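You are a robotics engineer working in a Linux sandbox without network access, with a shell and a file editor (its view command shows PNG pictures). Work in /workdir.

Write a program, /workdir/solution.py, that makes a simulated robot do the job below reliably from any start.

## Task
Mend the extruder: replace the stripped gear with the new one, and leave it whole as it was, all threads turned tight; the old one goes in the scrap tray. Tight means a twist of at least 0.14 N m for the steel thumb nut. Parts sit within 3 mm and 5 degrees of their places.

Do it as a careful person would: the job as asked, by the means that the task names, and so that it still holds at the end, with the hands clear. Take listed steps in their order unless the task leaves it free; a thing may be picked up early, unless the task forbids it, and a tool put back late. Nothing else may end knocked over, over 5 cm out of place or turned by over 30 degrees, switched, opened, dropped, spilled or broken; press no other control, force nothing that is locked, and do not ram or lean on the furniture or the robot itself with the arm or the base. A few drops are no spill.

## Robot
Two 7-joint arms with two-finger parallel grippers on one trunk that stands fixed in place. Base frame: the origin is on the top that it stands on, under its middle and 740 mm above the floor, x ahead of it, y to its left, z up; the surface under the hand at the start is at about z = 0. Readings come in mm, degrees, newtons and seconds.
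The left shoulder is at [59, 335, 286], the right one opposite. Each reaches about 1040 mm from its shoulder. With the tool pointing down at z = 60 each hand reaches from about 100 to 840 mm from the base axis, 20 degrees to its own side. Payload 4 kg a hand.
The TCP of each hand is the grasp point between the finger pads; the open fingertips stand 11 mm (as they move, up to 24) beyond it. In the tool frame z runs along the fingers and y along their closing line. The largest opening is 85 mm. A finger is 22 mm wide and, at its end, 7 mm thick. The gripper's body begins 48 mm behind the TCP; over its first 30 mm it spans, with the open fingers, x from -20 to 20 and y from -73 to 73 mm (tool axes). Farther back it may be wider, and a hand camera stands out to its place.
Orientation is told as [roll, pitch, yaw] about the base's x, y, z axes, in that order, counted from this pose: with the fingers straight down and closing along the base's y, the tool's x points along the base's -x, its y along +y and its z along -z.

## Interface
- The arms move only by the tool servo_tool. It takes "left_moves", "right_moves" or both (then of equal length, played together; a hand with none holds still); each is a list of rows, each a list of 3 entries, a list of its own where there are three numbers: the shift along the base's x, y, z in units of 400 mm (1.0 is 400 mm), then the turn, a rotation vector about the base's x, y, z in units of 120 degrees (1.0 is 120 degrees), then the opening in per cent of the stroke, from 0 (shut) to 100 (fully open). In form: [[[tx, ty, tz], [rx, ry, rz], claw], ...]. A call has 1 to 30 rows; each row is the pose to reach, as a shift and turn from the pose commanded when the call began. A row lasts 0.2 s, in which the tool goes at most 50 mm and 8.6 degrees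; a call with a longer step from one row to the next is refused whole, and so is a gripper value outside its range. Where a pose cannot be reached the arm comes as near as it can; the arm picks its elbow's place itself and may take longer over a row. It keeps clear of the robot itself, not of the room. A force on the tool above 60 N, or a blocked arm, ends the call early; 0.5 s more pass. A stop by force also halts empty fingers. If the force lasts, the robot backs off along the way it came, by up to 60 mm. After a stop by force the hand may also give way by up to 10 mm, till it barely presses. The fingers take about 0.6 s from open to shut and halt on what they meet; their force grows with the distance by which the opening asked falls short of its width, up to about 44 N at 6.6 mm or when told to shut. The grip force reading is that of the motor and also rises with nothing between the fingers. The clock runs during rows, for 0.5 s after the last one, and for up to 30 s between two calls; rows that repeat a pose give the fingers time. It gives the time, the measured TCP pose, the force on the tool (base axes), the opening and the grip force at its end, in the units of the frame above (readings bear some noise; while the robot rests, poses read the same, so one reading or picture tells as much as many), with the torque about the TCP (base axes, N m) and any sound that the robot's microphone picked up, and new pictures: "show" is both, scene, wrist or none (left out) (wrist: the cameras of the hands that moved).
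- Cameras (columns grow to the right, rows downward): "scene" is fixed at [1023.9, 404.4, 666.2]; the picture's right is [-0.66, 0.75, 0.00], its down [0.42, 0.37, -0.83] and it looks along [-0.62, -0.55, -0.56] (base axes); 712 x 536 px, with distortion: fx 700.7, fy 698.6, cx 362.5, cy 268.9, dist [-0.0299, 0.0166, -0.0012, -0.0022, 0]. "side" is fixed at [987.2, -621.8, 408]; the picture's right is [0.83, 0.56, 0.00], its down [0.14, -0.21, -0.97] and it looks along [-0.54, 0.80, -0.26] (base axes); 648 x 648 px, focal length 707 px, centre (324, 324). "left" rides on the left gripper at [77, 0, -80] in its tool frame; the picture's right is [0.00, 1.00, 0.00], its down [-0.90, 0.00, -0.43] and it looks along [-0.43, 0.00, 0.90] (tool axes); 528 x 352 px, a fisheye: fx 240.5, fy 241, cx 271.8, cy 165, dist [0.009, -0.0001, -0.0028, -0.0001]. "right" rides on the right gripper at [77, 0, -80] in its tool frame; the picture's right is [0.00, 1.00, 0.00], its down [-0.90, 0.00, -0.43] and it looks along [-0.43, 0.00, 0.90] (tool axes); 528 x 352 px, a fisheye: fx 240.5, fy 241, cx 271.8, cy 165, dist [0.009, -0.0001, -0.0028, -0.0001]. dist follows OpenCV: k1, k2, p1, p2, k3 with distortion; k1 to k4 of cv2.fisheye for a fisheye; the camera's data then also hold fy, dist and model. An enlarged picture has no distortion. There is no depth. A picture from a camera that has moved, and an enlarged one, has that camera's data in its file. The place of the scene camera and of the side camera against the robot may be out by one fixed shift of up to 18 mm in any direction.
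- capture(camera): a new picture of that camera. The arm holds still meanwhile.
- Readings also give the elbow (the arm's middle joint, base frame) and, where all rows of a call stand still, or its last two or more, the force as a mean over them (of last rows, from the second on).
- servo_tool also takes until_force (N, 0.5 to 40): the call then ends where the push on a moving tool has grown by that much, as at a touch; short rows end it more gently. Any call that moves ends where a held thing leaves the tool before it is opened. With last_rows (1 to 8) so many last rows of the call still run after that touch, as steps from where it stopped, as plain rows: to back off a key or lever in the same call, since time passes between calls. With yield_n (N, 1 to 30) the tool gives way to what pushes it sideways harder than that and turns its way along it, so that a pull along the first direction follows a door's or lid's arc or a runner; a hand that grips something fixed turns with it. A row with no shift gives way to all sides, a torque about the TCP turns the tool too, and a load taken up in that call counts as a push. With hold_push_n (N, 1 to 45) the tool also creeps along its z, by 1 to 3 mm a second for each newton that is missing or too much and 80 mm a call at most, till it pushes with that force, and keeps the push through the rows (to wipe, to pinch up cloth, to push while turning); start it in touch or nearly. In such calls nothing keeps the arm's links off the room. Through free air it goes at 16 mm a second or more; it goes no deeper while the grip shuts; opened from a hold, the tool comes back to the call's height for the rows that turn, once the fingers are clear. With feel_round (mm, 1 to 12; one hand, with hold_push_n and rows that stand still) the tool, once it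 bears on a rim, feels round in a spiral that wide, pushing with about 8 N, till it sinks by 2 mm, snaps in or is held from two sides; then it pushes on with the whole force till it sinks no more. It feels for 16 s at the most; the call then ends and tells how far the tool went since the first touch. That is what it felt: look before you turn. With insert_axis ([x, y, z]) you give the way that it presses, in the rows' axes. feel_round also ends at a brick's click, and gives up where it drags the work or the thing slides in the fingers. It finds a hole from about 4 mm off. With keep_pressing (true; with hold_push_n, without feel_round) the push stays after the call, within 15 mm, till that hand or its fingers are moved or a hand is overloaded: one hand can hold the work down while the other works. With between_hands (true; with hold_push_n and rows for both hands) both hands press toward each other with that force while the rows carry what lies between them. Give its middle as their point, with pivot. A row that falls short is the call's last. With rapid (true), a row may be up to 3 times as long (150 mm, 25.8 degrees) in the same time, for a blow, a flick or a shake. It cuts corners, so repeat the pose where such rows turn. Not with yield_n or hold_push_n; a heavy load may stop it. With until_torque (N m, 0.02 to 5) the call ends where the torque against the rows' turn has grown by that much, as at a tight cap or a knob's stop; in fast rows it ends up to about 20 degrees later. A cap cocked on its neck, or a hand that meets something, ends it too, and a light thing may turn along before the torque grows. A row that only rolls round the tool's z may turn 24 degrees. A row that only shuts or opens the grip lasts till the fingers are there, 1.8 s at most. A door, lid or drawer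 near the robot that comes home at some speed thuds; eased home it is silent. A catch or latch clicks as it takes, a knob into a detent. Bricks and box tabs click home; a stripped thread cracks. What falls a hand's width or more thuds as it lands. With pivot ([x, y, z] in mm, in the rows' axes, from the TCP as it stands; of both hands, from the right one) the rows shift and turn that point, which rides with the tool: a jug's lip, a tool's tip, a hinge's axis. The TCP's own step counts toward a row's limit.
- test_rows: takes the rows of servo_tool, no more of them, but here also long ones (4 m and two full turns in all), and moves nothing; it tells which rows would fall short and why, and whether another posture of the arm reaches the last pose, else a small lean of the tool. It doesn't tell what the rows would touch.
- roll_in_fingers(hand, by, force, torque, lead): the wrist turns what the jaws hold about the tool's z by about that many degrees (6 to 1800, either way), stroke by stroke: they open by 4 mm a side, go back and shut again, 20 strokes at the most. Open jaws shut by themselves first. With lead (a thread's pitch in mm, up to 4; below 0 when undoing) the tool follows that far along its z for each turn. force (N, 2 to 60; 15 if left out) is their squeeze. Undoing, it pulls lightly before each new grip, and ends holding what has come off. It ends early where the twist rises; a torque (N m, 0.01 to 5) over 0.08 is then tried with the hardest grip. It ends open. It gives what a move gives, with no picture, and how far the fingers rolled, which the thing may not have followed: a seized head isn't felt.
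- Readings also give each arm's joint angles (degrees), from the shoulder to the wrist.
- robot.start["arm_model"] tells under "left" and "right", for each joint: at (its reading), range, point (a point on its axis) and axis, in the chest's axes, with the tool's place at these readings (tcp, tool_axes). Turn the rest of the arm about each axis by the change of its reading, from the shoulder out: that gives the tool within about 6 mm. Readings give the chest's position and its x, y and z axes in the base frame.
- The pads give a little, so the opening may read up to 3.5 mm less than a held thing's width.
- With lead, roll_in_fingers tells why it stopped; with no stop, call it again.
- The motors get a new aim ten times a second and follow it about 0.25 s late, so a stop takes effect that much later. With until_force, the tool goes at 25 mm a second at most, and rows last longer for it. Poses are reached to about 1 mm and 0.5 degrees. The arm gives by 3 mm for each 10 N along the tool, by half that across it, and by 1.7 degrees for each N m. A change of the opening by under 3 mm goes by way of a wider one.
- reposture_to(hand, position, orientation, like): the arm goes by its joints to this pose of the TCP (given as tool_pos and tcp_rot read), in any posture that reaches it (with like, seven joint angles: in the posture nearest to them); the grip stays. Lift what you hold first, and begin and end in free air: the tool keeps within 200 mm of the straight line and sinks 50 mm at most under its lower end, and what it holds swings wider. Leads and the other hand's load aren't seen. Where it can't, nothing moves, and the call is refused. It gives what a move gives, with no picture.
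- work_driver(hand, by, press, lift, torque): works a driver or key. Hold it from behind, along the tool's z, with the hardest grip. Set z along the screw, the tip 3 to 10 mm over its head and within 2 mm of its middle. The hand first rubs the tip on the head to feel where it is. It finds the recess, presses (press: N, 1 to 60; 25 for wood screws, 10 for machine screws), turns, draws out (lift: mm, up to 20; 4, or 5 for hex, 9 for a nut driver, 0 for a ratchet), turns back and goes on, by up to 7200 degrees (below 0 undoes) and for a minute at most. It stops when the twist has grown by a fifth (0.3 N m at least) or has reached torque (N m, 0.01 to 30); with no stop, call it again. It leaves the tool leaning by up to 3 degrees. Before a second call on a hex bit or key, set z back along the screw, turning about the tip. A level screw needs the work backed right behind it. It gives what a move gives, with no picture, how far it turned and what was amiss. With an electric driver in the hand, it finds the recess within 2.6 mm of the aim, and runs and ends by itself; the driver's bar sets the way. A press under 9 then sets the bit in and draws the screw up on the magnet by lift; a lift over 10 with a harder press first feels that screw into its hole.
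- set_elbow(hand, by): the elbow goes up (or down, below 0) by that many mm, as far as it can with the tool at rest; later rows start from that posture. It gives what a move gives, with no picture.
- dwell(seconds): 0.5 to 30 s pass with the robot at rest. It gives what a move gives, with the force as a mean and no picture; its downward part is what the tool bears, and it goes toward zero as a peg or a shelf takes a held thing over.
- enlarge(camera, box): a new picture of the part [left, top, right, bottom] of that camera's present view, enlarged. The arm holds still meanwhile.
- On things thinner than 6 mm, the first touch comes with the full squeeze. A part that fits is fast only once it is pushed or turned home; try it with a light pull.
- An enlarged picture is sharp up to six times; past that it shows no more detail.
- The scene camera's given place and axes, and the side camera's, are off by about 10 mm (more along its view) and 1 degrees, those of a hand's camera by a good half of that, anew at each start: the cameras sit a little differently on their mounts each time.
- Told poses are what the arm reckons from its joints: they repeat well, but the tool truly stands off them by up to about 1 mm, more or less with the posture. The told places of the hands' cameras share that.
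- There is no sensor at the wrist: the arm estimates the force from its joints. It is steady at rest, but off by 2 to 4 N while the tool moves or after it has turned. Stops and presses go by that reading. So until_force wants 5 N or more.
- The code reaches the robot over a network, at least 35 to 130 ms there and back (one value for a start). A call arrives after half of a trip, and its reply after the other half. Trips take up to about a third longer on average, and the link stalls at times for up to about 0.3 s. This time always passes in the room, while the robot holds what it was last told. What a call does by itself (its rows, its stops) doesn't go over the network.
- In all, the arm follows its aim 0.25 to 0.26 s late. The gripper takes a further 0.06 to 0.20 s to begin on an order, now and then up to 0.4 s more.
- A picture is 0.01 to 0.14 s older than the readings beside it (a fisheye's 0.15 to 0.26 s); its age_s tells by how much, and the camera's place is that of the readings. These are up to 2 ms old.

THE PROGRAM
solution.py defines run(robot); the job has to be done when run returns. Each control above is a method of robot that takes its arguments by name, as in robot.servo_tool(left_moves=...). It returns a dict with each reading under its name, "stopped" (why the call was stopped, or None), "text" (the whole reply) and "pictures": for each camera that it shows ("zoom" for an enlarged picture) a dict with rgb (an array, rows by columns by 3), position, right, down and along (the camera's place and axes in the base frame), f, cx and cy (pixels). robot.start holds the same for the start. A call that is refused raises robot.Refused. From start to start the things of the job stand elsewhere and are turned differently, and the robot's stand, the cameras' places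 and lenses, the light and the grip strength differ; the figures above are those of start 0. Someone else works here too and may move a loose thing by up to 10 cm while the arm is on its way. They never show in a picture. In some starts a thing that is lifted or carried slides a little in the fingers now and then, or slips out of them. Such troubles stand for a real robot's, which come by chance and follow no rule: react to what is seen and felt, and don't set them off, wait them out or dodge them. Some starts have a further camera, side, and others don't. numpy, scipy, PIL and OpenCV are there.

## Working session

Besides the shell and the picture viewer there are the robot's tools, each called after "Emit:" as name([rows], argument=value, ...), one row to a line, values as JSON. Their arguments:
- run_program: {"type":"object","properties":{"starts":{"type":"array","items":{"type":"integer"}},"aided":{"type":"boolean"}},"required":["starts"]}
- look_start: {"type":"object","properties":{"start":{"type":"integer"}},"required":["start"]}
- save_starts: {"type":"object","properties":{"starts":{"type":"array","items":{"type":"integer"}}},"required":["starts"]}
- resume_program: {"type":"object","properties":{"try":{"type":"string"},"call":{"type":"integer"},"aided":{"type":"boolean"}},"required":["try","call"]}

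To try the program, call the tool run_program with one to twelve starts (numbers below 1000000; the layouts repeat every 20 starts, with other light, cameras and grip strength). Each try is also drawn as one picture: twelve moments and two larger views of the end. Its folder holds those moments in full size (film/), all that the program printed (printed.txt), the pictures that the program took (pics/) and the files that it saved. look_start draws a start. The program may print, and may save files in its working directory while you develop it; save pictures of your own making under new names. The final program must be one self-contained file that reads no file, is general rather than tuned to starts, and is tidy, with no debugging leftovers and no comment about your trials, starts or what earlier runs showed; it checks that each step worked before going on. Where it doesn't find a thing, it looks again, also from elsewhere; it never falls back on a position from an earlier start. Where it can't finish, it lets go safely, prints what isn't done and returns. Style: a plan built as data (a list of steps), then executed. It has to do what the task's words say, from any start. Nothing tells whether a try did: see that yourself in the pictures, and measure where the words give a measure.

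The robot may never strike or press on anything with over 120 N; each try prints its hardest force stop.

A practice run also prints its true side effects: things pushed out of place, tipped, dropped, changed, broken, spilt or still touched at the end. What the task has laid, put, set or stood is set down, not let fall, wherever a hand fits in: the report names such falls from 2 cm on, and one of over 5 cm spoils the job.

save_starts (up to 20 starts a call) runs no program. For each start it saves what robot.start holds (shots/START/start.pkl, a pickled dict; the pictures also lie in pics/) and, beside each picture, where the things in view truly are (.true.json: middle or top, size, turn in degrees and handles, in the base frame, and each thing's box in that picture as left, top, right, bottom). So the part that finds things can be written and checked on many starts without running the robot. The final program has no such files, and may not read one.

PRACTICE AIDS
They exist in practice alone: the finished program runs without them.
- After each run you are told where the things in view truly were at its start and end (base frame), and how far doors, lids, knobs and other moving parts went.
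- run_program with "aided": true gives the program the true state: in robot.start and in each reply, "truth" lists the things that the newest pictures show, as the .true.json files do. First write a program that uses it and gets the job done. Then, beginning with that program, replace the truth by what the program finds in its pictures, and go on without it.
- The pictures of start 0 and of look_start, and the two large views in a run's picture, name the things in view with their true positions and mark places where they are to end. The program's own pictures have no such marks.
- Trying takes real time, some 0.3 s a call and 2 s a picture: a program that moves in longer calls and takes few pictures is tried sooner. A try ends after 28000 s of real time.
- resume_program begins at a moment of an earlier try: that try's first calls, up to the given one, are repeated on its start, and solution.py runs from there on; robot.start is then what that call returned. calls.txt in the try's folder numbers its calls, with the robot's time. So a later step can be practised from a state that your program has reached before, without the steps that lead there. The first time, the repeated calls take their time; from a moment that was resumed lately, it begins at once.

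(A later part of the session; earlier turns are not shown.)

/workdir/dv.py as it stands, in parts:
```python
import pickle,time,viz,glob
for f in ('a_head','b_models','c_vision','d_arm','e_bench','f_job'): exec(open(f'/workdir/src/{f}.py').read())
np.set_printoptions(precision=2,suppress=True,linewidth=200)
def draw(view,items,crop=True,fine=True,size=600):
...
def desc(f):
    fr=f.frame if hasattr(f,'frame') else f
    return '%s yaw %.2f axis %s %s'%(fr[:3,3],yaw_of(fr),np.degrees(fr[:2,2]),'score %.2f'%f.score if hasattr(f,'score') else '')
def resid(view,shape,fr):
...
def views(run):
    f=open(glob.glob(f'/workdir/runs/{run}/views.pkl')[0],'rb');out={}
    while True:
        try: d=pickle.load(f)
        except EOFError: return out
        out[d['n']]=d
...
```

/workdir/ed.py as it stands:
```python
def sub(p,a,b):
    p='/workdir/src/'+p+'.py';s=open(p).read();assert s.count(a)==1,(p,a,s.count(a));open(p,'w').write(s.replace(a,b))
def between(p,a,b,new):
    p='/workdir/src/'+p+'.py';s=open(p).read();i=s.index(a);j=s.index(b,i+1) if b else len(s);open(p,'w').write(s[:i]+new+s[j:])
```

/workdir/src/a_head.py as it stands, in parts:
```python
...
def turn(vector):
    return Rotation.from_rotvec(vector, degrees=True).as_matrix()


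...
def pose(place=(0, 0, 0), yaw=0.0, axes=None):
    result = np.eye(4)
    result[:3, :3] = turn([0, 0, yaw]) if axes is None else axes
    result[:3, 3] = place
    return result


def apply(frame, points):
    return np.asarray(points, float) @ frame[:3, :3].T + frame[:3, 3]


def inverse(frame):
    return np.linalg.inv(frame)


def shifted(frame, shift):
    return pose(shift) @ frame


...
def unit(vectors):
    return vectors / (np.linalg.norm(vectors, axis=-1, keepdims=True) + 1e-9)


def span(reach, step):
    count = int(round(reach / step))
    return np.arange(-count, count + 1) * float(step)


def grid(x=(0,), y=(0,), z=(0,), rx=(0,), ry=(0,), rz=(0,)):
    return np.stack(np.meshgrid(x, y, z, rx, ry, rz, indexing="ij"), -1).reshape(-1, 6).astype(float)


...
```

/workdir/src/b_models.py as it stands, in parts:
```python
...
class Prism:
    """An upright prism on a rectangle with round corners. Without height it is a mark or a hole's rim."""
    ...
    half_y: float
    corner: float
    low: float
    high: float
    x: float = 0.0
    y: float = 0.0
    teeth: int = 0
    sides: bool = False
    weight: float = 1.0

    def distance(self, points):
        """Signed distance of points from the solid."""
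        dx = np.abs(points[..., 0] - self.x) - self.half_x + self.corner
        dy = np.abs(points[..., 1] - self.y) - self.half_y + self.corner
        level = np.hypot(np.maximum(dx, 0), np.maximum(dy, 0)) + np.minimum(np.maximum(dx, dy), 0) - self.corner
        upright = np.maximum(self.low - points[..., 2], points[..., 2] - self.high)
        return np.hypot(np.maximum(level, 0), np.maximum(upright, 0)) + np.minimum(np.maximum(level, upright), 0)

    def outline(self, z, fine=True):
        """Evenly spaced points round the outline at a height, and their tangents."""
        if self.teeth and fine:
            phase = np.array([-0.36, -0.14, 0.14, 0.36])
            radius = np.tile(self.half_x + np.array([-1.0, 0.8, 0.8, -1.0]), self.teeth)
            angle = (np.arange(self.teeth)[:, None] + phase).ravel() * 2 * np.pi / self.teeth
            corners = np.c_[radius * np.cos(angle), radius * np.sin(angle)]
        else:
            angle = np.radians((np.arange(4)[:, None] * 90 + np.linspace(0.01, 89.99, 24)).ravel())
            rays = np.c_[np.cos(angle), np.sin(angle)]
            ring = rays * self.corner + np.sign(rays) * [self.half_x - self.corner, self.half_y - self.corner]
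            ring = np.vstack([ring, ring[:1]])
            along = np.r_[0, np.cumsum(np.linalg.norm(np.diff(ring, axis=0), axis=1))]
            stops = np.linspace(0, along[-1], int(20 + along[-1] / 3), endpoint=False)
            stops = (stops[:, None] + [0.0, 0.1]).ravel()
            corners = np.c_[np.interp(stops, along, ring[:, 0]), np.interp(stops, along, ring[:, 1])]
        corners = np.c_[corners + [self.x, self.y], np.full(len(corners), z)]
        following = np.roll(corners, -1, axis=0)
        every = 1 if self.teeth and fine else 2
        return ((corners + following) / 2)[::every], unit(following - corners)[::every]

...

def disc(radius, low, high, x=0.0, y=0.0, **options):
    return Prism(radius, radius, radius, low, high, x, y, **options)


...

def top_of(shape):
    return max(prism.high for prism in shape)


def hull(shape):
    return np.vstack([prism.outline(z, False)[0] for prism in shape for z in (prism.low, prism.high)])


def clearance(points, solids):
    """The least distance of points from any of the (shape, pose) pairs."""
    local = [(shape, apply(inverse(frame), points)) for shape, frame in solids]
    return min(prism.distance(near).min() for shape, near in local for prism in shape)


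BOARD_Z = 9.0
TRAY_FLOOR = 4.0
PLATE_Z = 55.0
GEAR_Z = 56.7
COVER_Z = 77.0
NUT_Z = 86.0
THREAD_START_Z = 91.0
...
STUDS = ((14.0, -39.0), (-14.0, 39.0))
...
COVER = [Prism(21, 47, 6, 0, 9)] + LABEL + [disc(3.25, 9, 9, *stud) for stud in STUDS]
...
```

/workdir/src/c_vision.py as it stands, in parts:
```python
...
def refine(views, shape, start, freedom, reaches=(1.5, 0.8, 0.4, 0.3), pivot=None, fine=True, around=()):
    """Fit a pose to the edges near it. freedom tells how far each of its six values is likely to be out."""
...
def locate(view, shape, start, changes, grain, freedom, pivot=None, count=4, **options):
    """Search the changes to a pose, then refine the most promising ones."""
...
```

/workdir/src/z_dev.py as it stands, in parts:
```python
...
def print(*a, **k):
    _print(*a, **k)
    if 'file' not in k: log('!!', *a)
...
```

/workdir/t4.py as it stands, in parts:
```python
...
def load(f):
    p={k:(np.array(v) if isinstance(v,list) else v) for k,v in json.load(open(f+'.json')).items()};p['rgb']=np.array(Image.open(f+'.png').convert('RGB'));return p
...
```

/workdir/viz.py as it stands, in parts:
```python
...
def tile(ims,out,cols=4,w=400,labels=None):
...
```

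Emit:
run_program(starts=[16,17,18,19,1,5,9,13], aided=true)

```text
start 16: the program ran to its end; ended at 520 s after 301 calls; force stops 0; side effects: extruder gear worn was dropped, not set down; picture: runs/016_start16/film.png
truly, at the start (base frame, mm): new gear middle [540.0, -25.0, 18.0], turned 93.0 degrees; gear housing middle [540.0, -151.0, 66.0], turned 90.0 degrees; housing cover middle [540.0, -150.0, 81.0], turned 90.0 degrees; steel thumb nut middle [554.0, -189.0, 92.0], turned 90.0 degrees; steel thumb nut middle [526.0, -111.0, 92.0], turned 90.0 degrees; scrap tray top [435.0, -146.0, 13.0], turned -76.0 degrees; extruder leaflet middle [266.0, -169.0, 133.0], turned 92.0 degrees; extruder motor middle [540.0, -150.0, 53.0], turned 90.0 degrees; scrap tray middle [435.0, -146.0, 20.0], turned -76.0 degrees; extruder project board middle [540.0, -150.0, 25.0], turned 90.0 degrees; yellow patch plug middle [438.0, -528.0, 14.0], turned 90.0 degrees; yellow patch lead middle [305.0, -528.0, 12.0]; blue t-shirt middle [323.0, 323.0, 34.0], its own corners (two of the hem, then the upper outer ends) [[323.0, 392.0, 2.0], [323.0, 336.0, 1.0], [230.0, 295.0, 1.0], [405.0, 382.0, 5.0]], the middle of its top edge [318.0, 232.0, 2.0], 21% lying open
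truly, at the end (base frame, mm): new gear middle [539.0, -40.0, 22.0], turned 73.0 degrees; gear housing middle [633.0, -117.0, 20.0], turned 105.0 degrees; housing cover middle [492.0, -193.0, 30.0], turned 94.0 degrees; steel thumb nut middle [560.0, -221.0, 16.0], turned 135.0 degrees; steel thumb nut middle [368.0, 10.0, 7.0], turned 73.0 degrees; stripped gear middle [508.0, -35.0, 20.0], turned -69.0 degrees; scrap tray top [435.0, -146.0, 13.0], turned -76.0 degrees; extruder motor middle [540.0, -150.0, 53.0], turned 90.0 degrees; extruder project board middle [540.0, -150.0, 25.0], turned 90.0 degrees; scrap tray middle [435.0, -146.0, 20.0], turned -76.0 degrees; extruder leaflet middle [266.0, -169.0, 133.0], turned 92.0 degrees; blue t-shirt middle [323.0, 323.0, 34.0], its own corners (two of the hem, then the upper outer ends) [[323.0, 392.0, 2.0], [323.0, 336.0, 1.0], [230.0, 295.0, 1.0], [405.0, 382.0, 5.0]], the middle of its top edge [318.0, 232.0, 2.0], 21% lying open

start 17: the program ran to its end; ended at 212 s after 102 calls; force stops 0; side effects: extruder nut0 on the floor; picture: runs/016_start17/film.png
truly, at the start (base frame, mm): new gear middle [643.0, -241.0, 14.0], turned -144.0 degrees; gear housing middle [490.0, -51.0, 66.0], turned 90.0 degrees; housing cover middle [490.0, -50.0, 81.0], turned 90.0 degrees; steel thumb nut middle [504.0, -89.0, 92.0], turned 90.0 degrees; steel thumb nut middle [476.0, -11.0, 92.0], turned 90.0 degrees; scrap tray top [415.0, 115.0, 13.0], turned 90.0 degrees; scrap tray middle [415.0, 115.0, 20.0], turned 90.0 degrees; extruder motor middle [490.0, -50.0, 53.0], turned 90.0 degrees; extruder project board middle [490.0, -50.0, 25.0], turned 90.0 degrees; yellow patch plug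 middle [388.0, -428.0, 14.0], turned 90.0 degrees; extruder leaflet middle [209.0, -51.0, 133.0], turned 97.0 degrees; blue t-shirt middle [273.0, 423.0, 34.0], its own corners (two of the hem, then the upper outer ends) [[274.0, 492.0, 2.0], [273.0, 436.0, 1.0], [180.0, 395.0, 1.0], [355.0, 482.0, 5.0]], the middle of its top edge [268.0, 332.0, 2.0], 21% lying open; yellow patch lead middle [255.0, -428.0, 12.0]
truly, at the end (base frame, mm): new gear middle [643.0, -241.0, 14.0], turned -144.0 degrees; gear housing middle [490.0, -52.0, 66.0], turned 90.0 degrees; housing cover middle [490.0, -51.0, 81.0], turned 90.0 degrees; steel thumb nut middle [963.0, -1956.0, -729.0], turned 175.0 degrees; steel thumb nut middle [476.0, -12.0, 92.0], turned 90.0 degrees; scrap tray top [415.0, 115.0, 13.0], turned 90.0 degrees; extruder motor middle [490.0, -51.0, 53.0], turned 90.0 degrees; extruder project board middle [490.0, -50.0, 25.0], turned 90.0 degrees; scrap tray middle [415.0, 115.0, 20.0], turned 90.0 degrees; extruder leaflet middle [209.0, -51.0, 133.0], turned 97.0 degrees; blue t-shirt middle [273.0, 423.0, 34.0], its own corners (two of the hem, then the upper outer ends) [[274.0, 492.0, 2.0], [273.0, 436.0, 1.0], [180.0, 395.0, 1.0], [355.0, 482.0, 5.0]], the middle of its top edge [268.0, 332.0, 2.0], 21% lying open; yellow patch plug middle [388.0, -428.0, 14.0], turned 90.0 degrees

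start 18: the program ran to its end; ended at 509 s after 284 calls; force stops 0; side effects: extruder gear worn was dropped, not set down; picture: runs/016_start18/film.png
truly, at the start (base frame, mm): new gear middle [689.0, -32.0, 18.0], turned -1.0 degrees; gear housing middle [590.0, -51.0, 66.0], turned 90.0 degrees; housing cover middle [590.0, -50.0, 81.0], turned 90.0 degrees; steel thumb nut middle [604.0, -89.0, 92.0], turned 90.0 degrees; steel thumb nut middle [576.0, -11.0, 92.0], turned 90.0 degrees; scrap tray top [569.0, 86.0, 13.0], turned 8.0 degrees; extruder motor middle [590.0, -50.0, 53.0], turned 90.0 degrees; extruder leaflet middle [296.0, -58.0, 133.0], turned 82.0 degrees; extruder project board middle [590.0, -50.0, 25.0], turned 90.0 degrees; yellow patch plug middle [488.0, -428.0, 14.0], turned 90.0 degrees; yellow patch lead middle [355.0, -428.0, 12.0]; scrap tray middle [569.0, 86.0, 20.0], turned 8.0 degrees; yellow patch plug middle [222.0, -428.0, 14.0], turned 90.0 degrees; patch lead board middle [355.0, -528.0, 5.0], turned 90.0 degrees
truly, at the end (base frame, mm): new gear middle [602.0, -14.0, 64.0], turned 11.0 degrees; gear housing middle [651.0, -101.0, 20.0], turned 89.0 degrees; housing cover middle [518.0, -91.0, 14.0], turned 108.0 degrees; steel thumb nut middle [572.0, -156.0, 16.0], turned -163.0 degrees; steel thumb nut middle [600.0, -199.0, 16.0], turned 150.0 degrees; stripped gear middle [539.0, -24.0, 20.0], turned 103.0 degrees; scrap tray top [569.0, 86.0, 13.0], turned 8.0 degrees; extruder motor middle [591.0, -50.0, 53.0], turned 90.0 degrees; extruder project board middle [590.0, -50.0, 25.0], turned 90.0 degrees; scrap tray middle [569.0, 86.0, 20.0], turned 8.0 degrees; blue t-shirt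 middle [373.0, 423.0, 34.0], its own corners (two of the hem, then the upper outer ends) [[374.0, 492.0, 2.0], [373.0, 436.0, 1.0], [280.0, 395.0, 1.0], [455.0, 482.0, 5.0]], the middle of its top edge [368.0, 332.0, 2.0], 21% lying open; extruder leaflet middle [296.0, -58.0, 133.0], turned 82.0 degrees

start 19: the program ran to its end; ended at 552 s after 319 calls; force stops 0; side effects: extruder nut1 on the floor; picture: runs/016_start19/film.png
truly, at the start (base frame, mm): new gear middle [645.0, -192.0, 18.0], turned -89.0 degrees; gear housing middle [540.0, -1.0, 66.0], turned 90.0 degrees; housing cover middle [540.0, 0.0, 81.0], turned 90.0 degrees; steel thumb nut middle [554.0, -39.0, 92.0], turned 90.0 degrees; steel thumb nut middle [526.0, 39.0, 92.0], turned 90.0 degrees; scrap tray top [465.0, 165.0, 13.0], turned 90.0 degrees; scrap tray middle [465.0, 165.0, 20.0], turned 90.0 degrees; extruder leaflet middle [263.0, -9.0, 133.0], turned 93.0 degrees; extruder motor middle [540.0, 0.0, 53.0], turned 90.0 degrees; extruder project board middle [540.0, 0.0, 25.0], turned 90.0 degrees; yellow patch plug middle [438.0, -378.0, 14.0], turned 90.0 degrees; blue t-shirt middle [323.0, 473.0, 34.0], its own corners (two of the hem, then the upper outer ends) [[324.0, 542.0, 2.0], [323.0, 486.0, 1.0], [230.0, 445.0, 1.0], [405.0, 532.0, 5.0]], the middle of its top edge [318.0, 382.0, 2.0], 21% lying open; yellow patch lead middle [305.0, -378.0, 12.0]
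truly, at the end (base frame, mm): new gear middle [590.0, -79.0, 22.0], turned -112.0 degrees; gear housing middle [437.0, -19.0, 20.0], turned 74.0 degrees; housing cover middle [559.0, 136.0, 14.0], turned -106.0 degrees; steel thumb nut middle [565.0, -64.0, 16.0], turned 158.0 degrees; steel thumb nut middle [960.0, -437.0, -729.0], turned 159.0 degrees; stripped gear middle [589.0, 5.0, 20.0], turned 153.0 degrees; scrap tray top [465.0, 165.0, 13.0], turned 90.0 degrees; extruder motor middle [540.0, 0.0, 53.0], turned 90.0 degrees; extruder project board middle [540.0, 0.0, 25.0], turned 90.0 degrees; scrap tray middle [465.0, 165.0, 20.0], turned 90.0 degrees; blue t-shirt middle [323.0, 473.0, 34.0], its own corners (two of the hem, then the upper outer ends) [[324.0, 542.0, 2.0], [323.0, 486.0, 1.0], [230.0, 445.0, 1.0], [405.0, 532.0, 5.0]], the middle of its top edge [318.0, 382.0, 2.0], 21% lying open; extruder leaflet middle [263.0, -9.0, 133.0], turned 93.0 degrees; yellow patch plug middle [438.0, -378.0, 14.0], turned 90.0 degrees

start 1: the program ran to its end; ended at 200 s after 99 calls; force stops 0; side effects: none; picture: runs/016_start1/film.png
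truly, at the start (base frame, mm): new gear middle [667.0, -77.0, 18.0], turned -143.0 degrees; gear housing middle [590.0, -51.0, 66.0], turned 90.0 degrees; housing cover middle [590.0, -50.0, 81.0], turned 90.0 degrees; steel thumb nut middle [604.0, -89.0, 92.0], turned 90.0 degrees; steel thumb nut middle [576.0, -11.0, 92.0], turned 90.0 degrees; scrap tray top [515.0, 115.0, 13.0], turned 90.0 degrees; scrap tray middle [515.0, 115.0, 20.0], turned 90.0 degrees; yellow patch plug middle [488.0, -428.0, 14.0], turned 90.0 degrees; extruder leaflet middle [301.0, -55.0, 133.0], turned 91.0 degrees; extruder motor middle [590.0, -50.0, 53.0], turned 90.0 degrees; yellow patch lead middle [355.0, -428.0, 12.0]; extruder project board middle [590.0, -50.0, 25.0], turned 90.0 degrees; patch lead board middle [355.0, -528.0, 5.0], turned 90.0 degrees; yellow patch plug middle [222.0, -428.0, 14.0], turned 90.0 degrees; blue t-shirt middle [373.0, 423.0, 34.0], its own corners (two of the hem, then the upper outer ends) [[374.0, 492.0, 2.0], [373.0, 436.0, 1.0], [280.0, 395.0, 1.0], [455.0, 482.0, 5.0]], the middle of its top edge [368.0, 332.0, 2.0], 21% lying open
truly, at the end (base frame, mm): new gear middle [667.0, -77.0, 18.0], turned -143.0 degrees; gear housing middle [590.0, -51.0, 66.0], turned 90.0 degrees; housing cover middle [590.0, -50.0, 81.0], turned 90.0 degrees; steel thumb nut middle [604.0, -46.0, 92.0], turned -115.0 degrees; steel thumb nut middle [576.0, -12.0, 92.0], turned 91.0 degrees; scrap tray top [515.0, 115.0, 13.0], turned 90.0 degrees; extruder motor middle [590.0, -50.0, 53.0], turned 90.0 degrees; extruder project board middle [590.0, -50.0, 25.0], turned 90.0 degrees; scrap tray middle [515.0, 115.0, 20.0], turned 90.0 degrees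; blue t-shirt middle [373.0, 423.0, 34.0], its own corners (two of the hem, then the upper outer ends) [[374.0, 492.0, 2.0], [373.0, 436.0, 1.0], [280.0, 395.0, 1.0], [455.0, 482.0, 5.0]], the middle of its top edge [368.0, 332.0, 2.0], 21% lying open; extruder leaflet middle [301.0, -55.0, 133.0], turned 91.0 degrees

start 5: the program ran to its end; ended at 184 s after 92 calls; force stops 0; side effects: none; picture: runs/016_start5/film.png
truly, at the start (base frame, mm): new gear middle [471.0, 6.0, 18.0], turned -167.0 degrees; gear housing middle [540.0, -1.0, 66.0], turned 90.0 degrees; housing cover middle [540.0, 0.0, 81.0], turned 90.0 degrees; steel thumb nut middle [554.0, -39.0, 92.0], turned 90.0 degrees; steel thumb nut middle [526.0, 39.0, 92.0], turned 90.0 degrees; scrap tray top [658.0, -44.0, 13.0], turned -61.0 degrees; extruder motor middle [540.0, 0.0, 53.0], turned 90.0 degrees; extruder leaflet middle [256.0, 20.0, 133.0], turned 84.0 degrees; extruder project board middle [540.0, 0.0, 25.0], turned 90.0 degrees; yellow patch plug middle [438.0, -378.0, 14.0], turned 90.0 degrees; yellow patch lead middle [305.0, -378.0, 12.0]; scrap tray middle [658.0, -44.0, 20.0], turned -61.0 degrees; blue t-shirt middle [323.0, 473.0, 34.0], its own corners (two of the hem, then the upper outer ends) [[324.0, 542.0, 2.0], [323.0, 486.0, 1.0], [230.0, 445.0, 1.0], [405.0, 532.0, 5.0]], the middle of its top edge [318.0, 382.0, 2.0], 21% lying open; yellow patch plug middle [172.0, -378.0, 14.0], turned 90.0 degrees; patch lead board middle [305.0, -478.0, 5.0], turned 90.0 degrees
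truly, at the end (base frame, mm): new gear middle [471.0, 6.0, 18.0], turned -167.0 degrees; gear housing middle [540.0, -2.0, 66.0], turned 90.0 degrees; housing cover middle [540.0, -1.0, 81.0], turned 90.0 degrees; steel thumb nut middle [554.0, -40.0, 97.0], turned -106.0 degrees; steel thumb nut middle [526.0, 38.0, 92.0], turned 90.0 degrees; scrap tray top [658.0, -44.0, 13.0], turned -61.0 degrees; extruder motor middle [540.0, -1.0, 53.0], turned 90.0 degrees; scrap tray middle [658.0, -44.0, 20.0], turned -61.0 degrees; extruder project board middle [540.0, 0.0, 25.0], turned 90.0 degrees; blue t-shirt middle [323.0, 473.0, 34.0], its own corners (two of the hem, then the upper outer ends) [[324.0, 542.0, 2.0], [323.0, 486.0, 1.0], [230.0, 445.0, 1.0], [405.0, 532.0, 5.0]], the middle of its top edge [318.0, 382.0, 2.0], 21% lying open; extruder leaflet middle [256.0, 20.0, 133.0], turned 84.0 degrees; yellow patch plug middle [438.0, -378.0, 14.0], turned 90.0 degrees

start 9: the program ran to its end; ended at 532 s after 316 calls; force stops 0; side effects: extruder gear worn was dropped, not set down; picture: runs/016_start9/film.png
truly, at the start (base frame, mm): new gear middle [532.0, -142.0, 18.0], turned -136.0 degrees; gear housing middle [540.0, -1.0, 66.0], turned 90.0 degrees; housing cover middle [540.0, 0.0, 81.0], turned 90.0 degrees; steel thumb nut middle [554.0, -39.0, 92.0], turned 90.0 degrees; steel thumb nut middle [526.0, 39.0, 92.0], turned 90.0 degrees; scrap tray top [442.0, -29.0, 13.0], turned -174.0 degrees; yellow patch plug middle [438.0, -378.0, 14.0], turned 90.0 degrees; extruder motor middle [540.0, 0.0, 53.0], turned 90.0 degrees; extruder leaflet middle [256.0, 17.0, 133.0], turned 92.0 degrees; scrap tray middle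 [442.0, -29.0, 20.0], turned -174.0 degrees; extruder project board middle [540.0, 0.0, 25.0], turned 90.0 degrees; yellow patch lead middle [305.0, -378.0, 12.0]; patch lead board middle [305.0, -478.0, 5.0], turned 90.0 degrees; blue t-shirt middle [323.0, 473.0, 34.0], its own corners (two of the hem, then the upper outer ends) [[324.0, 542.0, 2.0], [323.0, 486.0, 1.0], [230.0, 445.0, 1.0], [405.0, 532.0, 5.0]], the middle of its top edge [318.0, 382.0, 2.0], 21% lying open; yellow patch plug middle [172.0, -378.0, 14.0], turned 90.0 degrees
truly, at the end (base frame, mm): new gear middle [394.0, -162.0, 16.0], turned -114.0 degrees; gear housing middle [375.0, 73.0, 17.0], turned 90.0 degrees; housing cover middle [621.0, -33.0, 20.0], turned 90.0 degrees; steel thumb nut middle [634.0, 12.0, 16.0], turned -58.0 degrees; steel thumb nut middle [523.0, 263.0, 11.0], turned -97.0 degrees; stripped gear middle [415.0, 30.0, 25.0], turned -120.0 degrees; scrap tray top [442.0, -29.0, 13.0], turned -174.0 degrees; scrap tray middle [442.0, -29.0, 20.0], turned -174.0 degrees; extruder motor middle [540.0, 0.0, 53.0], turned 90.0 degrees; extruder project board middle [540.0, 0.0, 25.0], turned 90.0 degrees; yellow patch plug middle [438.0, -378.0, 14.0], turned 90.0 degrees; extruder leaflet middle [256.0, 17.0, 133.0], turned 92.0 degrees; yellow patch lead middle [305.0, -378.0, 12.0]; blue t-shirt middle [323.0, 473.0, 34.0], its own corners (two of the hem, then the upper outer ends) [[324.0, 542.0, 2.0], [323.0, 486.0, 1.0], [230.0, 445.0, 1.0], [405.0, 532.0, 5.0]], the middle of its top edge [318.0, 382.0, 2.0], 21% lying open; yellow patch plug middle [172.0, -378.0, 14.0], turned 90.0 degrees; patch lead board middle [305.0, -478.0, 5.0], turned 90.0 degrees

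start 13: the program ran to its end; ended at 405 s after 214 calls; force stops 0; side effects: none; picture: runs/016_start13/film.png
truly, at the start (base frame, mm): new gear middle [670.0, -131.0, 9.0], turned 46.0 degrees; gear housing middle [490.0, -51.0, 66.0], turned 90.0 degrees; housing cover middle [490.0, -50.0, 81.0], turned 90.0 degrees; steel thumb nut middle [504.0, -89.0, 92.0], turned 90.0 degrees; steel thumb nut middle [476.0, -11.0, 92.0], turned 90.0 degrees; scrap tray top [415.0, 115.0, 13.0], turned 90.0 degrees; extruder motor middle [490.0, -50.0, 53.0], turned 90.0 degrees; yellow patch plug middle [388.0, -428.0, 14.0], turned 90.0 degrees; extruder leaflet middle [194.0, -25.0, 133.0], turned 87.0 degrees; scrap tray middle [415.0, 115.0, 20.0], turned 90.0 degrees; extruder project board middle [490.0, -50.0, 25.0], turned 90.0 degrees; yellow patch lead middle [255.0, -428.0, 12.0]; patch lead board middle [255.0, -528.0, 5.0], turned 90.0 degrees
truly, at the end (base frame, mm): new gear middle [670.0, -131.0, 9.0], turned 46.0 degrees; gear housing middle [490.0, -52.0, 66.0], turned 90.0 degrees; housing cover middle [529.0, 1.0, 39.0], turned 104.0 degrees; steel thumb nut middle [564.0, -166.0, 16.0], turned -174.0 degrees; steel thumb nut middle [523.0, 1.0, 16.0], turned -172.0 degrees; stripped gear middle [490.0, -38.0, 66.0], turned 90.0 degrees; scrap tray top [415.0, 115.0, 13.0], turned 90.0 degrees; extruder motor middle [490.0, -50.0, 53.0], turned 90.0 degrees; extruder project board middle [490.0, -50.0, 25.0], turned 90.0 degrees; scrap tray middle [415.0, 115.0, 20.0], turned 90.0 degrees; blue t-shirt middle [273.0, 423.0, 34.0], its own corners (two of the hem, then the upper outer ends) [[274.0, 492.0, 2.0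], [273.0, 436.0, 1.0], [180.0, 395.0, 1.0], [355.0, 482.0, 5.0]], the middle of its top edge [268.0, 332.0, 2.0], 21% lying open; extruder leaflet middle [194.0, -25.0, 133.0], turned 87.0 degrees
```

```bash
cd /workdir; grep -E 'DROP|!!' runs/016*/log.txt | sed -e 's#runs/016_start##; s#/log.txt:DROP##; s/  */ /g; s/\.[0-9]*//g'; cat > t15.py <<'E'
from dv import *
def drops():
    for f in sorted(glob.glob('runs/*/drops.pkl')):
        run=f.split('/')[1];W=views(run);h=open(f,'rb')
        while True:
            try: d=pickle.load(h)
            except EOFError: break
            yield run,W,d
if __name__=='__main__':
    ims=[];lab=[]
    for i,(run,W,d) in enumerate(drops()):
        ims.append(cv2.imdecode(W[d['close'][2]]['jpg'],1));lab.append('%d %s t%d'%(i,d['name'],d['truth']['tilt']))
    viz.tile(ims,'pics/a.png',6,250,lab)
E
python t15.py
```

```text
1 0 first nut out 1 4 rel [13 3 92 ] tilt 0 [86, 99]
1/logtxt:!! end 
13 0 first nut out 1 2 rel [ 58 -95 16 ] tilt 0 [9, 22]
13 1 first nut in 1 2 rel [ 74 -115 16 ] tilt 180 [9, 22]
13 0 second nut out 1 4 rel [33 51 16 ] tilt 180 [9, 22]
13 0 cover out 3 4 rel [72 87 14 ] tilt 0 [9, 18]
13/logtxt:!! the cover is no longer where it was
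13 1 cover in 2 5 rel [39 51 39 ] tilt 72 [18, 61]
13/logtxt:!! end 
16 0 first nut out 1 3 rel [-41 -82 16 ] tilt 0 [9, 22]
16 1 first nut in 1 2 rel [ 19 -70 16 ] tilt 180 [9, 22]
16 0 second nut out 0 4 rel [-172 160 7 ] tilt 180 [0, 13]
16 0 cover out 0 4 rel [-48 -42 30 ] tilt 90 [9, 51]
16 0 housing out 3 4 rel [70 76 20 ] tilt 0 [9, 31]
16 1 housing in 1 3 rel [92 33 20 ] tilt 180 [9, 31]
16 0 old gear out 1 3 rel [-30 73 18 ] tilt 0 [9, 28]
16 1 old gear in 0 2 rel [-29 108 20 ] tilt 126 [-2, 42]
16 0 new gear in 0 3 rel [ -1 110 22 ] tilt 14 [8, 36]
17 0 first nut out 0 2 rel [ 473 -1905 -729 ] tilt 90 [-744, -714]
17/logtxt:!! end a place is out of reach
18 0 first nut out 2 4 rel [ -18 -105 16 ] tilt 180 [9, 22]
18 0 second nut out 3 5 rel [ 9 -148 16 ] tilt 180 [9, 22]
18 0 cover out 1 4 rel [-72 -40 14 ] tilt 180 [9, 18]
18 0 housing out 0 3 rel [ 69 -61 20 ] tilt 0 [9, 31]
18 1 housing in 0 3 rel [ 60 -50 20 ] tilt 0 [9, 31]
18/logtxt:!! there is no room for the hand
18/logtxt:!! there is no room for the hand
18 0 old gear out 1 3 rel [-69 31 18 ] tilt 0 [9, 28]
18 1 old gear in 0 2 rel [-51 26 20 ] tilt 7 [8, 32]
18 0 new gear in 2 3 rel [11 36 64 ] tilt 0 [55, 74]
18/logtxt:!! end 
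19 0 first nut out 0 2 rel [ 26 -63 16 ] tilt 180 [9, 22]
19 0 second nut out 3 4 rel [ 67 -108 16 ] tilt 0 [9, 22]
19 1 second nut in 4 5 rel [ 353 -341 -720 ] tilt 135 [-735, -705]
19 0 cover out 3 4 rel [30 92 14 ] tilt 0 [9, 18]
19 1 cover in 1 3 rel [ 19 136 14 ] tilt 180 [9, 18]
19 0 housing out 1 4 rel [-102 -18 20 ] tilt 180 [9, 31]
19 0 old gear out 0 3 rel [49 5 20 ] tilt 8 [8, 33]
19 0 new gear in 3 6 rel [ 74 -122 18 ] tilt 0 [9, 28]
19 1 new gear in 1 4 rel [ 50 -78 22 ] tilt 16 [8, 37]
5 0 first nut out 0 4 rel [ 14 -39 97 ] tilt 0 [91, 104]
5/logtxt:!! end 
9 0 first nut out 1 4 rel [93 11 16 ] tilt 180 [9, 22]
9 0 second nut out 0 3 rel [-17 262 11 ] tilt 90 [-4, 26]
9 0 cover out 2 4 rel [ 63 -81 14 ] tilt 0 [9, 18]
9 1 cover in 2 3 rel [ 80 -33 20 ] tilt 171 [9, 32]
9 0 housing out 2 4 rel [-165 72 17 ] tilt 15 [0, 35]
9 0 old gear out 0 2 rel [-125 29 25 ] tilt 30 [6, 45]
9 0 new gear in 1 4 rel [ -6 -82 18 ] tilt 0 [9, 28]
9 1 new gear in 0 3 rel [ -2 -70 18 ] tilt 0 [9, 28]
9 2 new gear in 1 3 rel [-146 -162 16 ] tilt 30 [-3, 36]
```

View /workdir/pics/a.png

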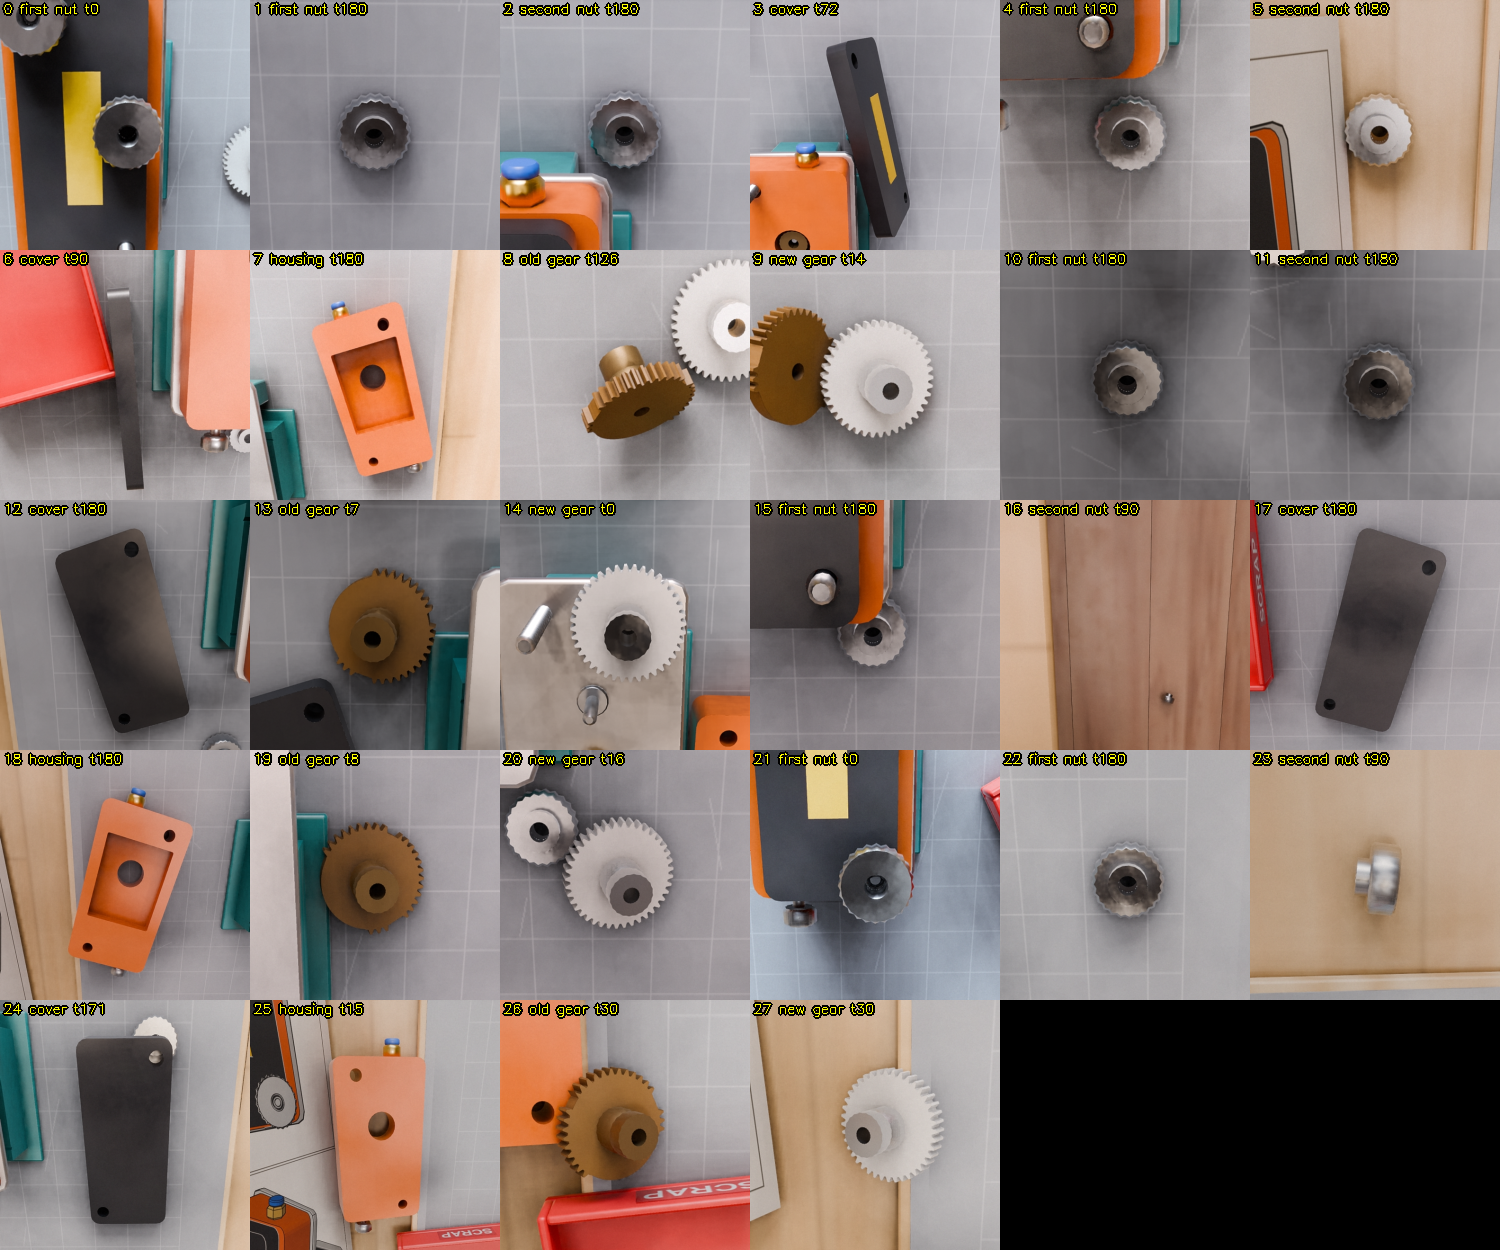

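```bash
cd /workdir && cp -r src src_v1
python - <<'E'
from ed import *
between('b_models','    weight: float = 1.0','    def outline','''    weight: float = 1.0
    frame: np.ndarray = None    # its pose, if it is not upright

    def distance(self, points):
        """Signed distance of points from the solid."""
        if self.frame is not None:
            points = apply(inverse(self.frame), points)
        dx = np.abs(points[..., 0] - self.x) - self.half_x + self.corner
        dy = np.abs(points[..., 1] - self.y) - self.half_y + self.corner
        level = np.hypot(np.maximum(dx, 0), np.maximum(dy, 0)) + np.minimum(np.maximum(dx, dy), 0) - self.corner
        upright = np.maximum(self.low - points[..., 2], points[..., 2] - self.high)
        return np.hypot(np.maximum(level, 0), np.maximum(upright, 0)) + np.minimum(np.maximum(level, upright), 0)

    def placed(self, points, tangents):
        frame = np.eye(4) if self.frame is None else self.frame
        return apply(frame, points), tangents @ frame[:3, :3].T

''')
between('b_models','        return ((corners + following) / 2)','def disc(','''        return self.placed(((corners + following) / 2)[::every], unit(following - corners)[::every])

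    def edges(self, eye, fine):
        """The upper rim, or both rims if it is not upright, and, if asked for, the side lines of a round prism."""
        lines = [self.outline(self.high, fine)]
        if self.frame is not None:
            lines.append(self.outline(self.low, fine))
            eye = apply(inverse(self.frame), eye)
        if self.sides:
            across = unit(np.array([eye[1] - self.y, self.x - eye[0], 0])) * self.half_x
            axis = np.array([[self.x, self.y, z] for z in np.arange(self.high - 1.5, self.low, -1.5)])
            lines += [self.placed(axis + side, np.tile([0, 0, 1.0], (len(axis), 1))) for side in (across, -across)]
        return [np.vstack(column) for column in zip(*lines)]


''')
between('b_models','def top_of','def clearance','''def hull(shape):
    return np.vstack([prism.outline(z, False)[0] for prism in shape for z in (prism.low, prism.high)])


def top_of(shape):
    return max(prism.high if prism.frame is None else hull([prism])[:, 2].max() for prism in shape)


def tipped(shape, vector, middle):
    """A shape turned about a point of its axis, which comes over the origin, and set on the ground."""
    frame = pose(axes=turn(vector)) @ pose([0, 0, -middle])
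    frame = shifted(frame, [0, 0, -apply(frame, hull(shape))[:, 2].min()])
    return [replace(prism, frame=frame) for prism in shape]


''')
E
cat > t16.py <<'E'
from t15 import *
import sys
D=list(drops())
MIR=[(-x,y) for x,y in STUDS]
S={'nut180':[disc(10.5,0,9),disc(5.5,9,13,weight=2),disc(2.7,13,13,weight=1.5)],
 'cover180':[Prism(21,47,6,0,9)]+[disc(3.25,9,9,*s) for s in MIR],
 'housing180':[Prism(26,48,5,0,22),Prism(19,24,1,22,22,y=7)]+[disc(3.25,22,22,*s) for s in MIR],
 'nut90':tipped([disc(10.8,4,13,sides=True),disc(5.5,0,4,sides=True)],[90,0,0],8.5),
 'gear126':tipped([disc(16.5,0,5,sides=True),disc(6.42,5,18.5,sides=True),disc(2.38,0,0)],[126,0,0],2.5),
 'cover90':tipped(COVER[:1],[0,90,0],4.5)}
ims=[]
for i,key in ((1,'nut180'),(4,'nut180'),(5,'nut180'),(10,'nut180'),(22,'nut180'),(12,'cover180'),(7,'housing180'),(18,'housing180'),(23,'nut90'),(8,'gear126'),(6,'cover90'),(3,'cover90')):
    run,W,d=D[i];t=d['truth'];sh=S[key];vs=[mk(W[n]) for n in d['close']]
    z=0 if i in(5,23) else 9
    g=pose([*t['centre'][:2],z])
    f=locate(vs[2],sh,g,grid(span(8,1),span(8,1),rz=[0] if key=='nut180' else np.arange(0,360,3)),1.5,[3,3,0,0,0,3])
    f=refine(vs,sh,f.frame,[3,3,3,0,0,3]);print(i,key,desc(f),t['centre'])
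    for v in vs[1:3]:
        h=refine([v],sh,f.frame,[3,3,0,0,0,3]);print('   ','%.2f'%h.score,resid(v,sh,h.frame))
    ims.append(draw(v,[(sh,h.frame)],size=400))
viz.tile(ims,'pics/a.png',4,350)
E
python t16.py
```

```text
1 nut180 [ 563.33 -163.64    9.62] yaw -0.17 axis [0. 0.] score 0.19 [564.0, -166.0, 16.0]
    0.17 0:[-0.03  0.04  0.02] 1:[ 0.16 -0.19 -0.04] 2:[-0.17  0.23  0.3 ]
    0.44 0:[-0.2   0.05 -0.14] 1:[0.08 0.08 0.01] 2:[ 0.17 -0.03 -0.2 ]
4 nut180 [ 561.08 -221.52    7.77] yaw 0.34 axis [0. 0.] score 0.47 [560.0, -221.0, 16.0]
    0.56 0:[-0.05  0.18 -0.1 ] 1:[ 0.29 -0.32 -0.  ] 2:[ 0.12 -0.33  0.02]
    0.55 0:[ 0.04 -0.12  0.38] 1:[ 0.27  0.   -0.33] 2:[-0.17  0.15 -0.03]
5 nut180 [368.38  10.3   -0.47] yaw -0.05 axis [0. 0.] score 0.52 [368.0, 10.0, 7.0]
    0.52 0:[0.04 0.18 0.08] 1:[ 0.24  0.09 -0.08] 2:[ 0.11  0.04 -0.04]
    0.69 0:[-0.15 -0.15 -0.11] 1:[0.26 0.   0.04] 2:[ 0.1   0.07 -0.01]
10 nut180 [ 572.36 -155.87    8.34] yaw -0.24 axis [0. 0.] score 0.53 [572.0, -156.0, 16.0]
    0.58 0:[-0.06  0.18 -0.15] 1:[ 0.27 -0.27  0.12] 2:[ 0.13 -0.27  0.12]
    0.57 0:[-0.23 -0.2   0.03] 1:[ 0.25  0.16 -0.05] 2:[ 0.14  0.21 -0.1 ]
22 nut180 [634.18  12.44   9.34] yaw 0.03 axis [0. 0.] score 0.50 [634.0, 12.0, 16.0]
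    0.57 0:[-0.05  0.13 -0.08] 1:[ 0.22 -0.16  0.07] 2:[ 0.1  -0.23  0.04]
    0.42 0:[-0.15 -0.05 -0.09] 1:[ 0.26 -0.04 -0.28] 2:[ 0.09 -0.07 -0.22]
12 cover180 [518.1  -91.21   9.03] yaw -162.50 axis [0. 0.] score 0.85 [518.0, -91.0, 14.0]
    0.92 0:[0.05 0.   0.  ] 1:[-0.05 -0.02  0.  ] 2:[-0.04 -0.01  0.01]
    0.92 0:[ 0.13 -0.02  0.12] 1:[-0.06 -0.05 -0.07] 2:[-0.07  0.04  0.22]
7 housing180 [ 633.67 -116.9     9.52] yaw 15.18 axis [0. 0.] score 0.87 [633.0, -117.0, 20.0]
    0.92 0:[-0.02 -0.01 -0.03] 1:[ 0.43  0.01 -0.12] 2:[-0.14  0.06  0.08] 3:[-0.11 -0.05 -0.04]
    0.94 0:[-0.05 -0.    0.03] 1:[ 0.34 -0.04  0.07] 2:[-0.14  0.05  0.17] 3:[-0.1  -0.05 -0.03]
18 housing180 [436.76 -17.91   9.34] yaw -15.83 axis [0. 0.] score 0.82 [437.0, -19.0, 20.0]
    0.91 0:[-0.06  0.03 -0.03] 1:[0.4  0.06 0.01] 2:[-0.1   0.01  0.09] 3:[-0.07 -0.02 -0.05]
    0.91 0:[ 0.   -0.    0.01] 1:[ 0.44 -0.02  0.02] 2:[-0.09 -0.02  0.05] 3:[-0.07 -0.01 -0.03]
23 nut90 [524.51 262.88  -0.95] yaw 81.98 axis [0. 0.] score 0.32 [523.0, 263.0, 11.0]
    0.44 0:[-0.07  0.19  0.03] 1:[-0.13  0.37  0.47]
    0.54 0:[ 0.01  0.03 -0.02] 1:[0.02 0.03 0.  ]
8 gear126 [514.09 -47.51  10.46] yaw -153.57 axis [0. 0.] score 0.40 [511.0, -42.0, 20.0]
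    0.46 0:[-0.18 -0.43 -0.14] 1:[0.01 0.15 0.18] 2:[-0.07  0.01 -0.03]
    0.52 0:[ 0.12 -0.52 -0.4 ] 1:[ 0.17  0.07 -0.03] 2:[-0.05  0.01 -0.02]
6 cover90 [ 492.42 -193.81    9.11] yaw 4.31 axis [0. 0.] score 0.60 [492.0, -193.0, 30.0]
    0.69 0:[ 0.01  0.03 -0.  ]
    0.60 0:[0.04 0.02 0.13]
3 cover90 [536.18  -0.51   9.19] yaw -165.27 axis [0. 0.] score 0.26 [529.0, 1.0, 39.0]
    0.24 0:[ 0.23 -0.04 -0.06]
    0.45 0:[0.18 0.16 0.53]
```

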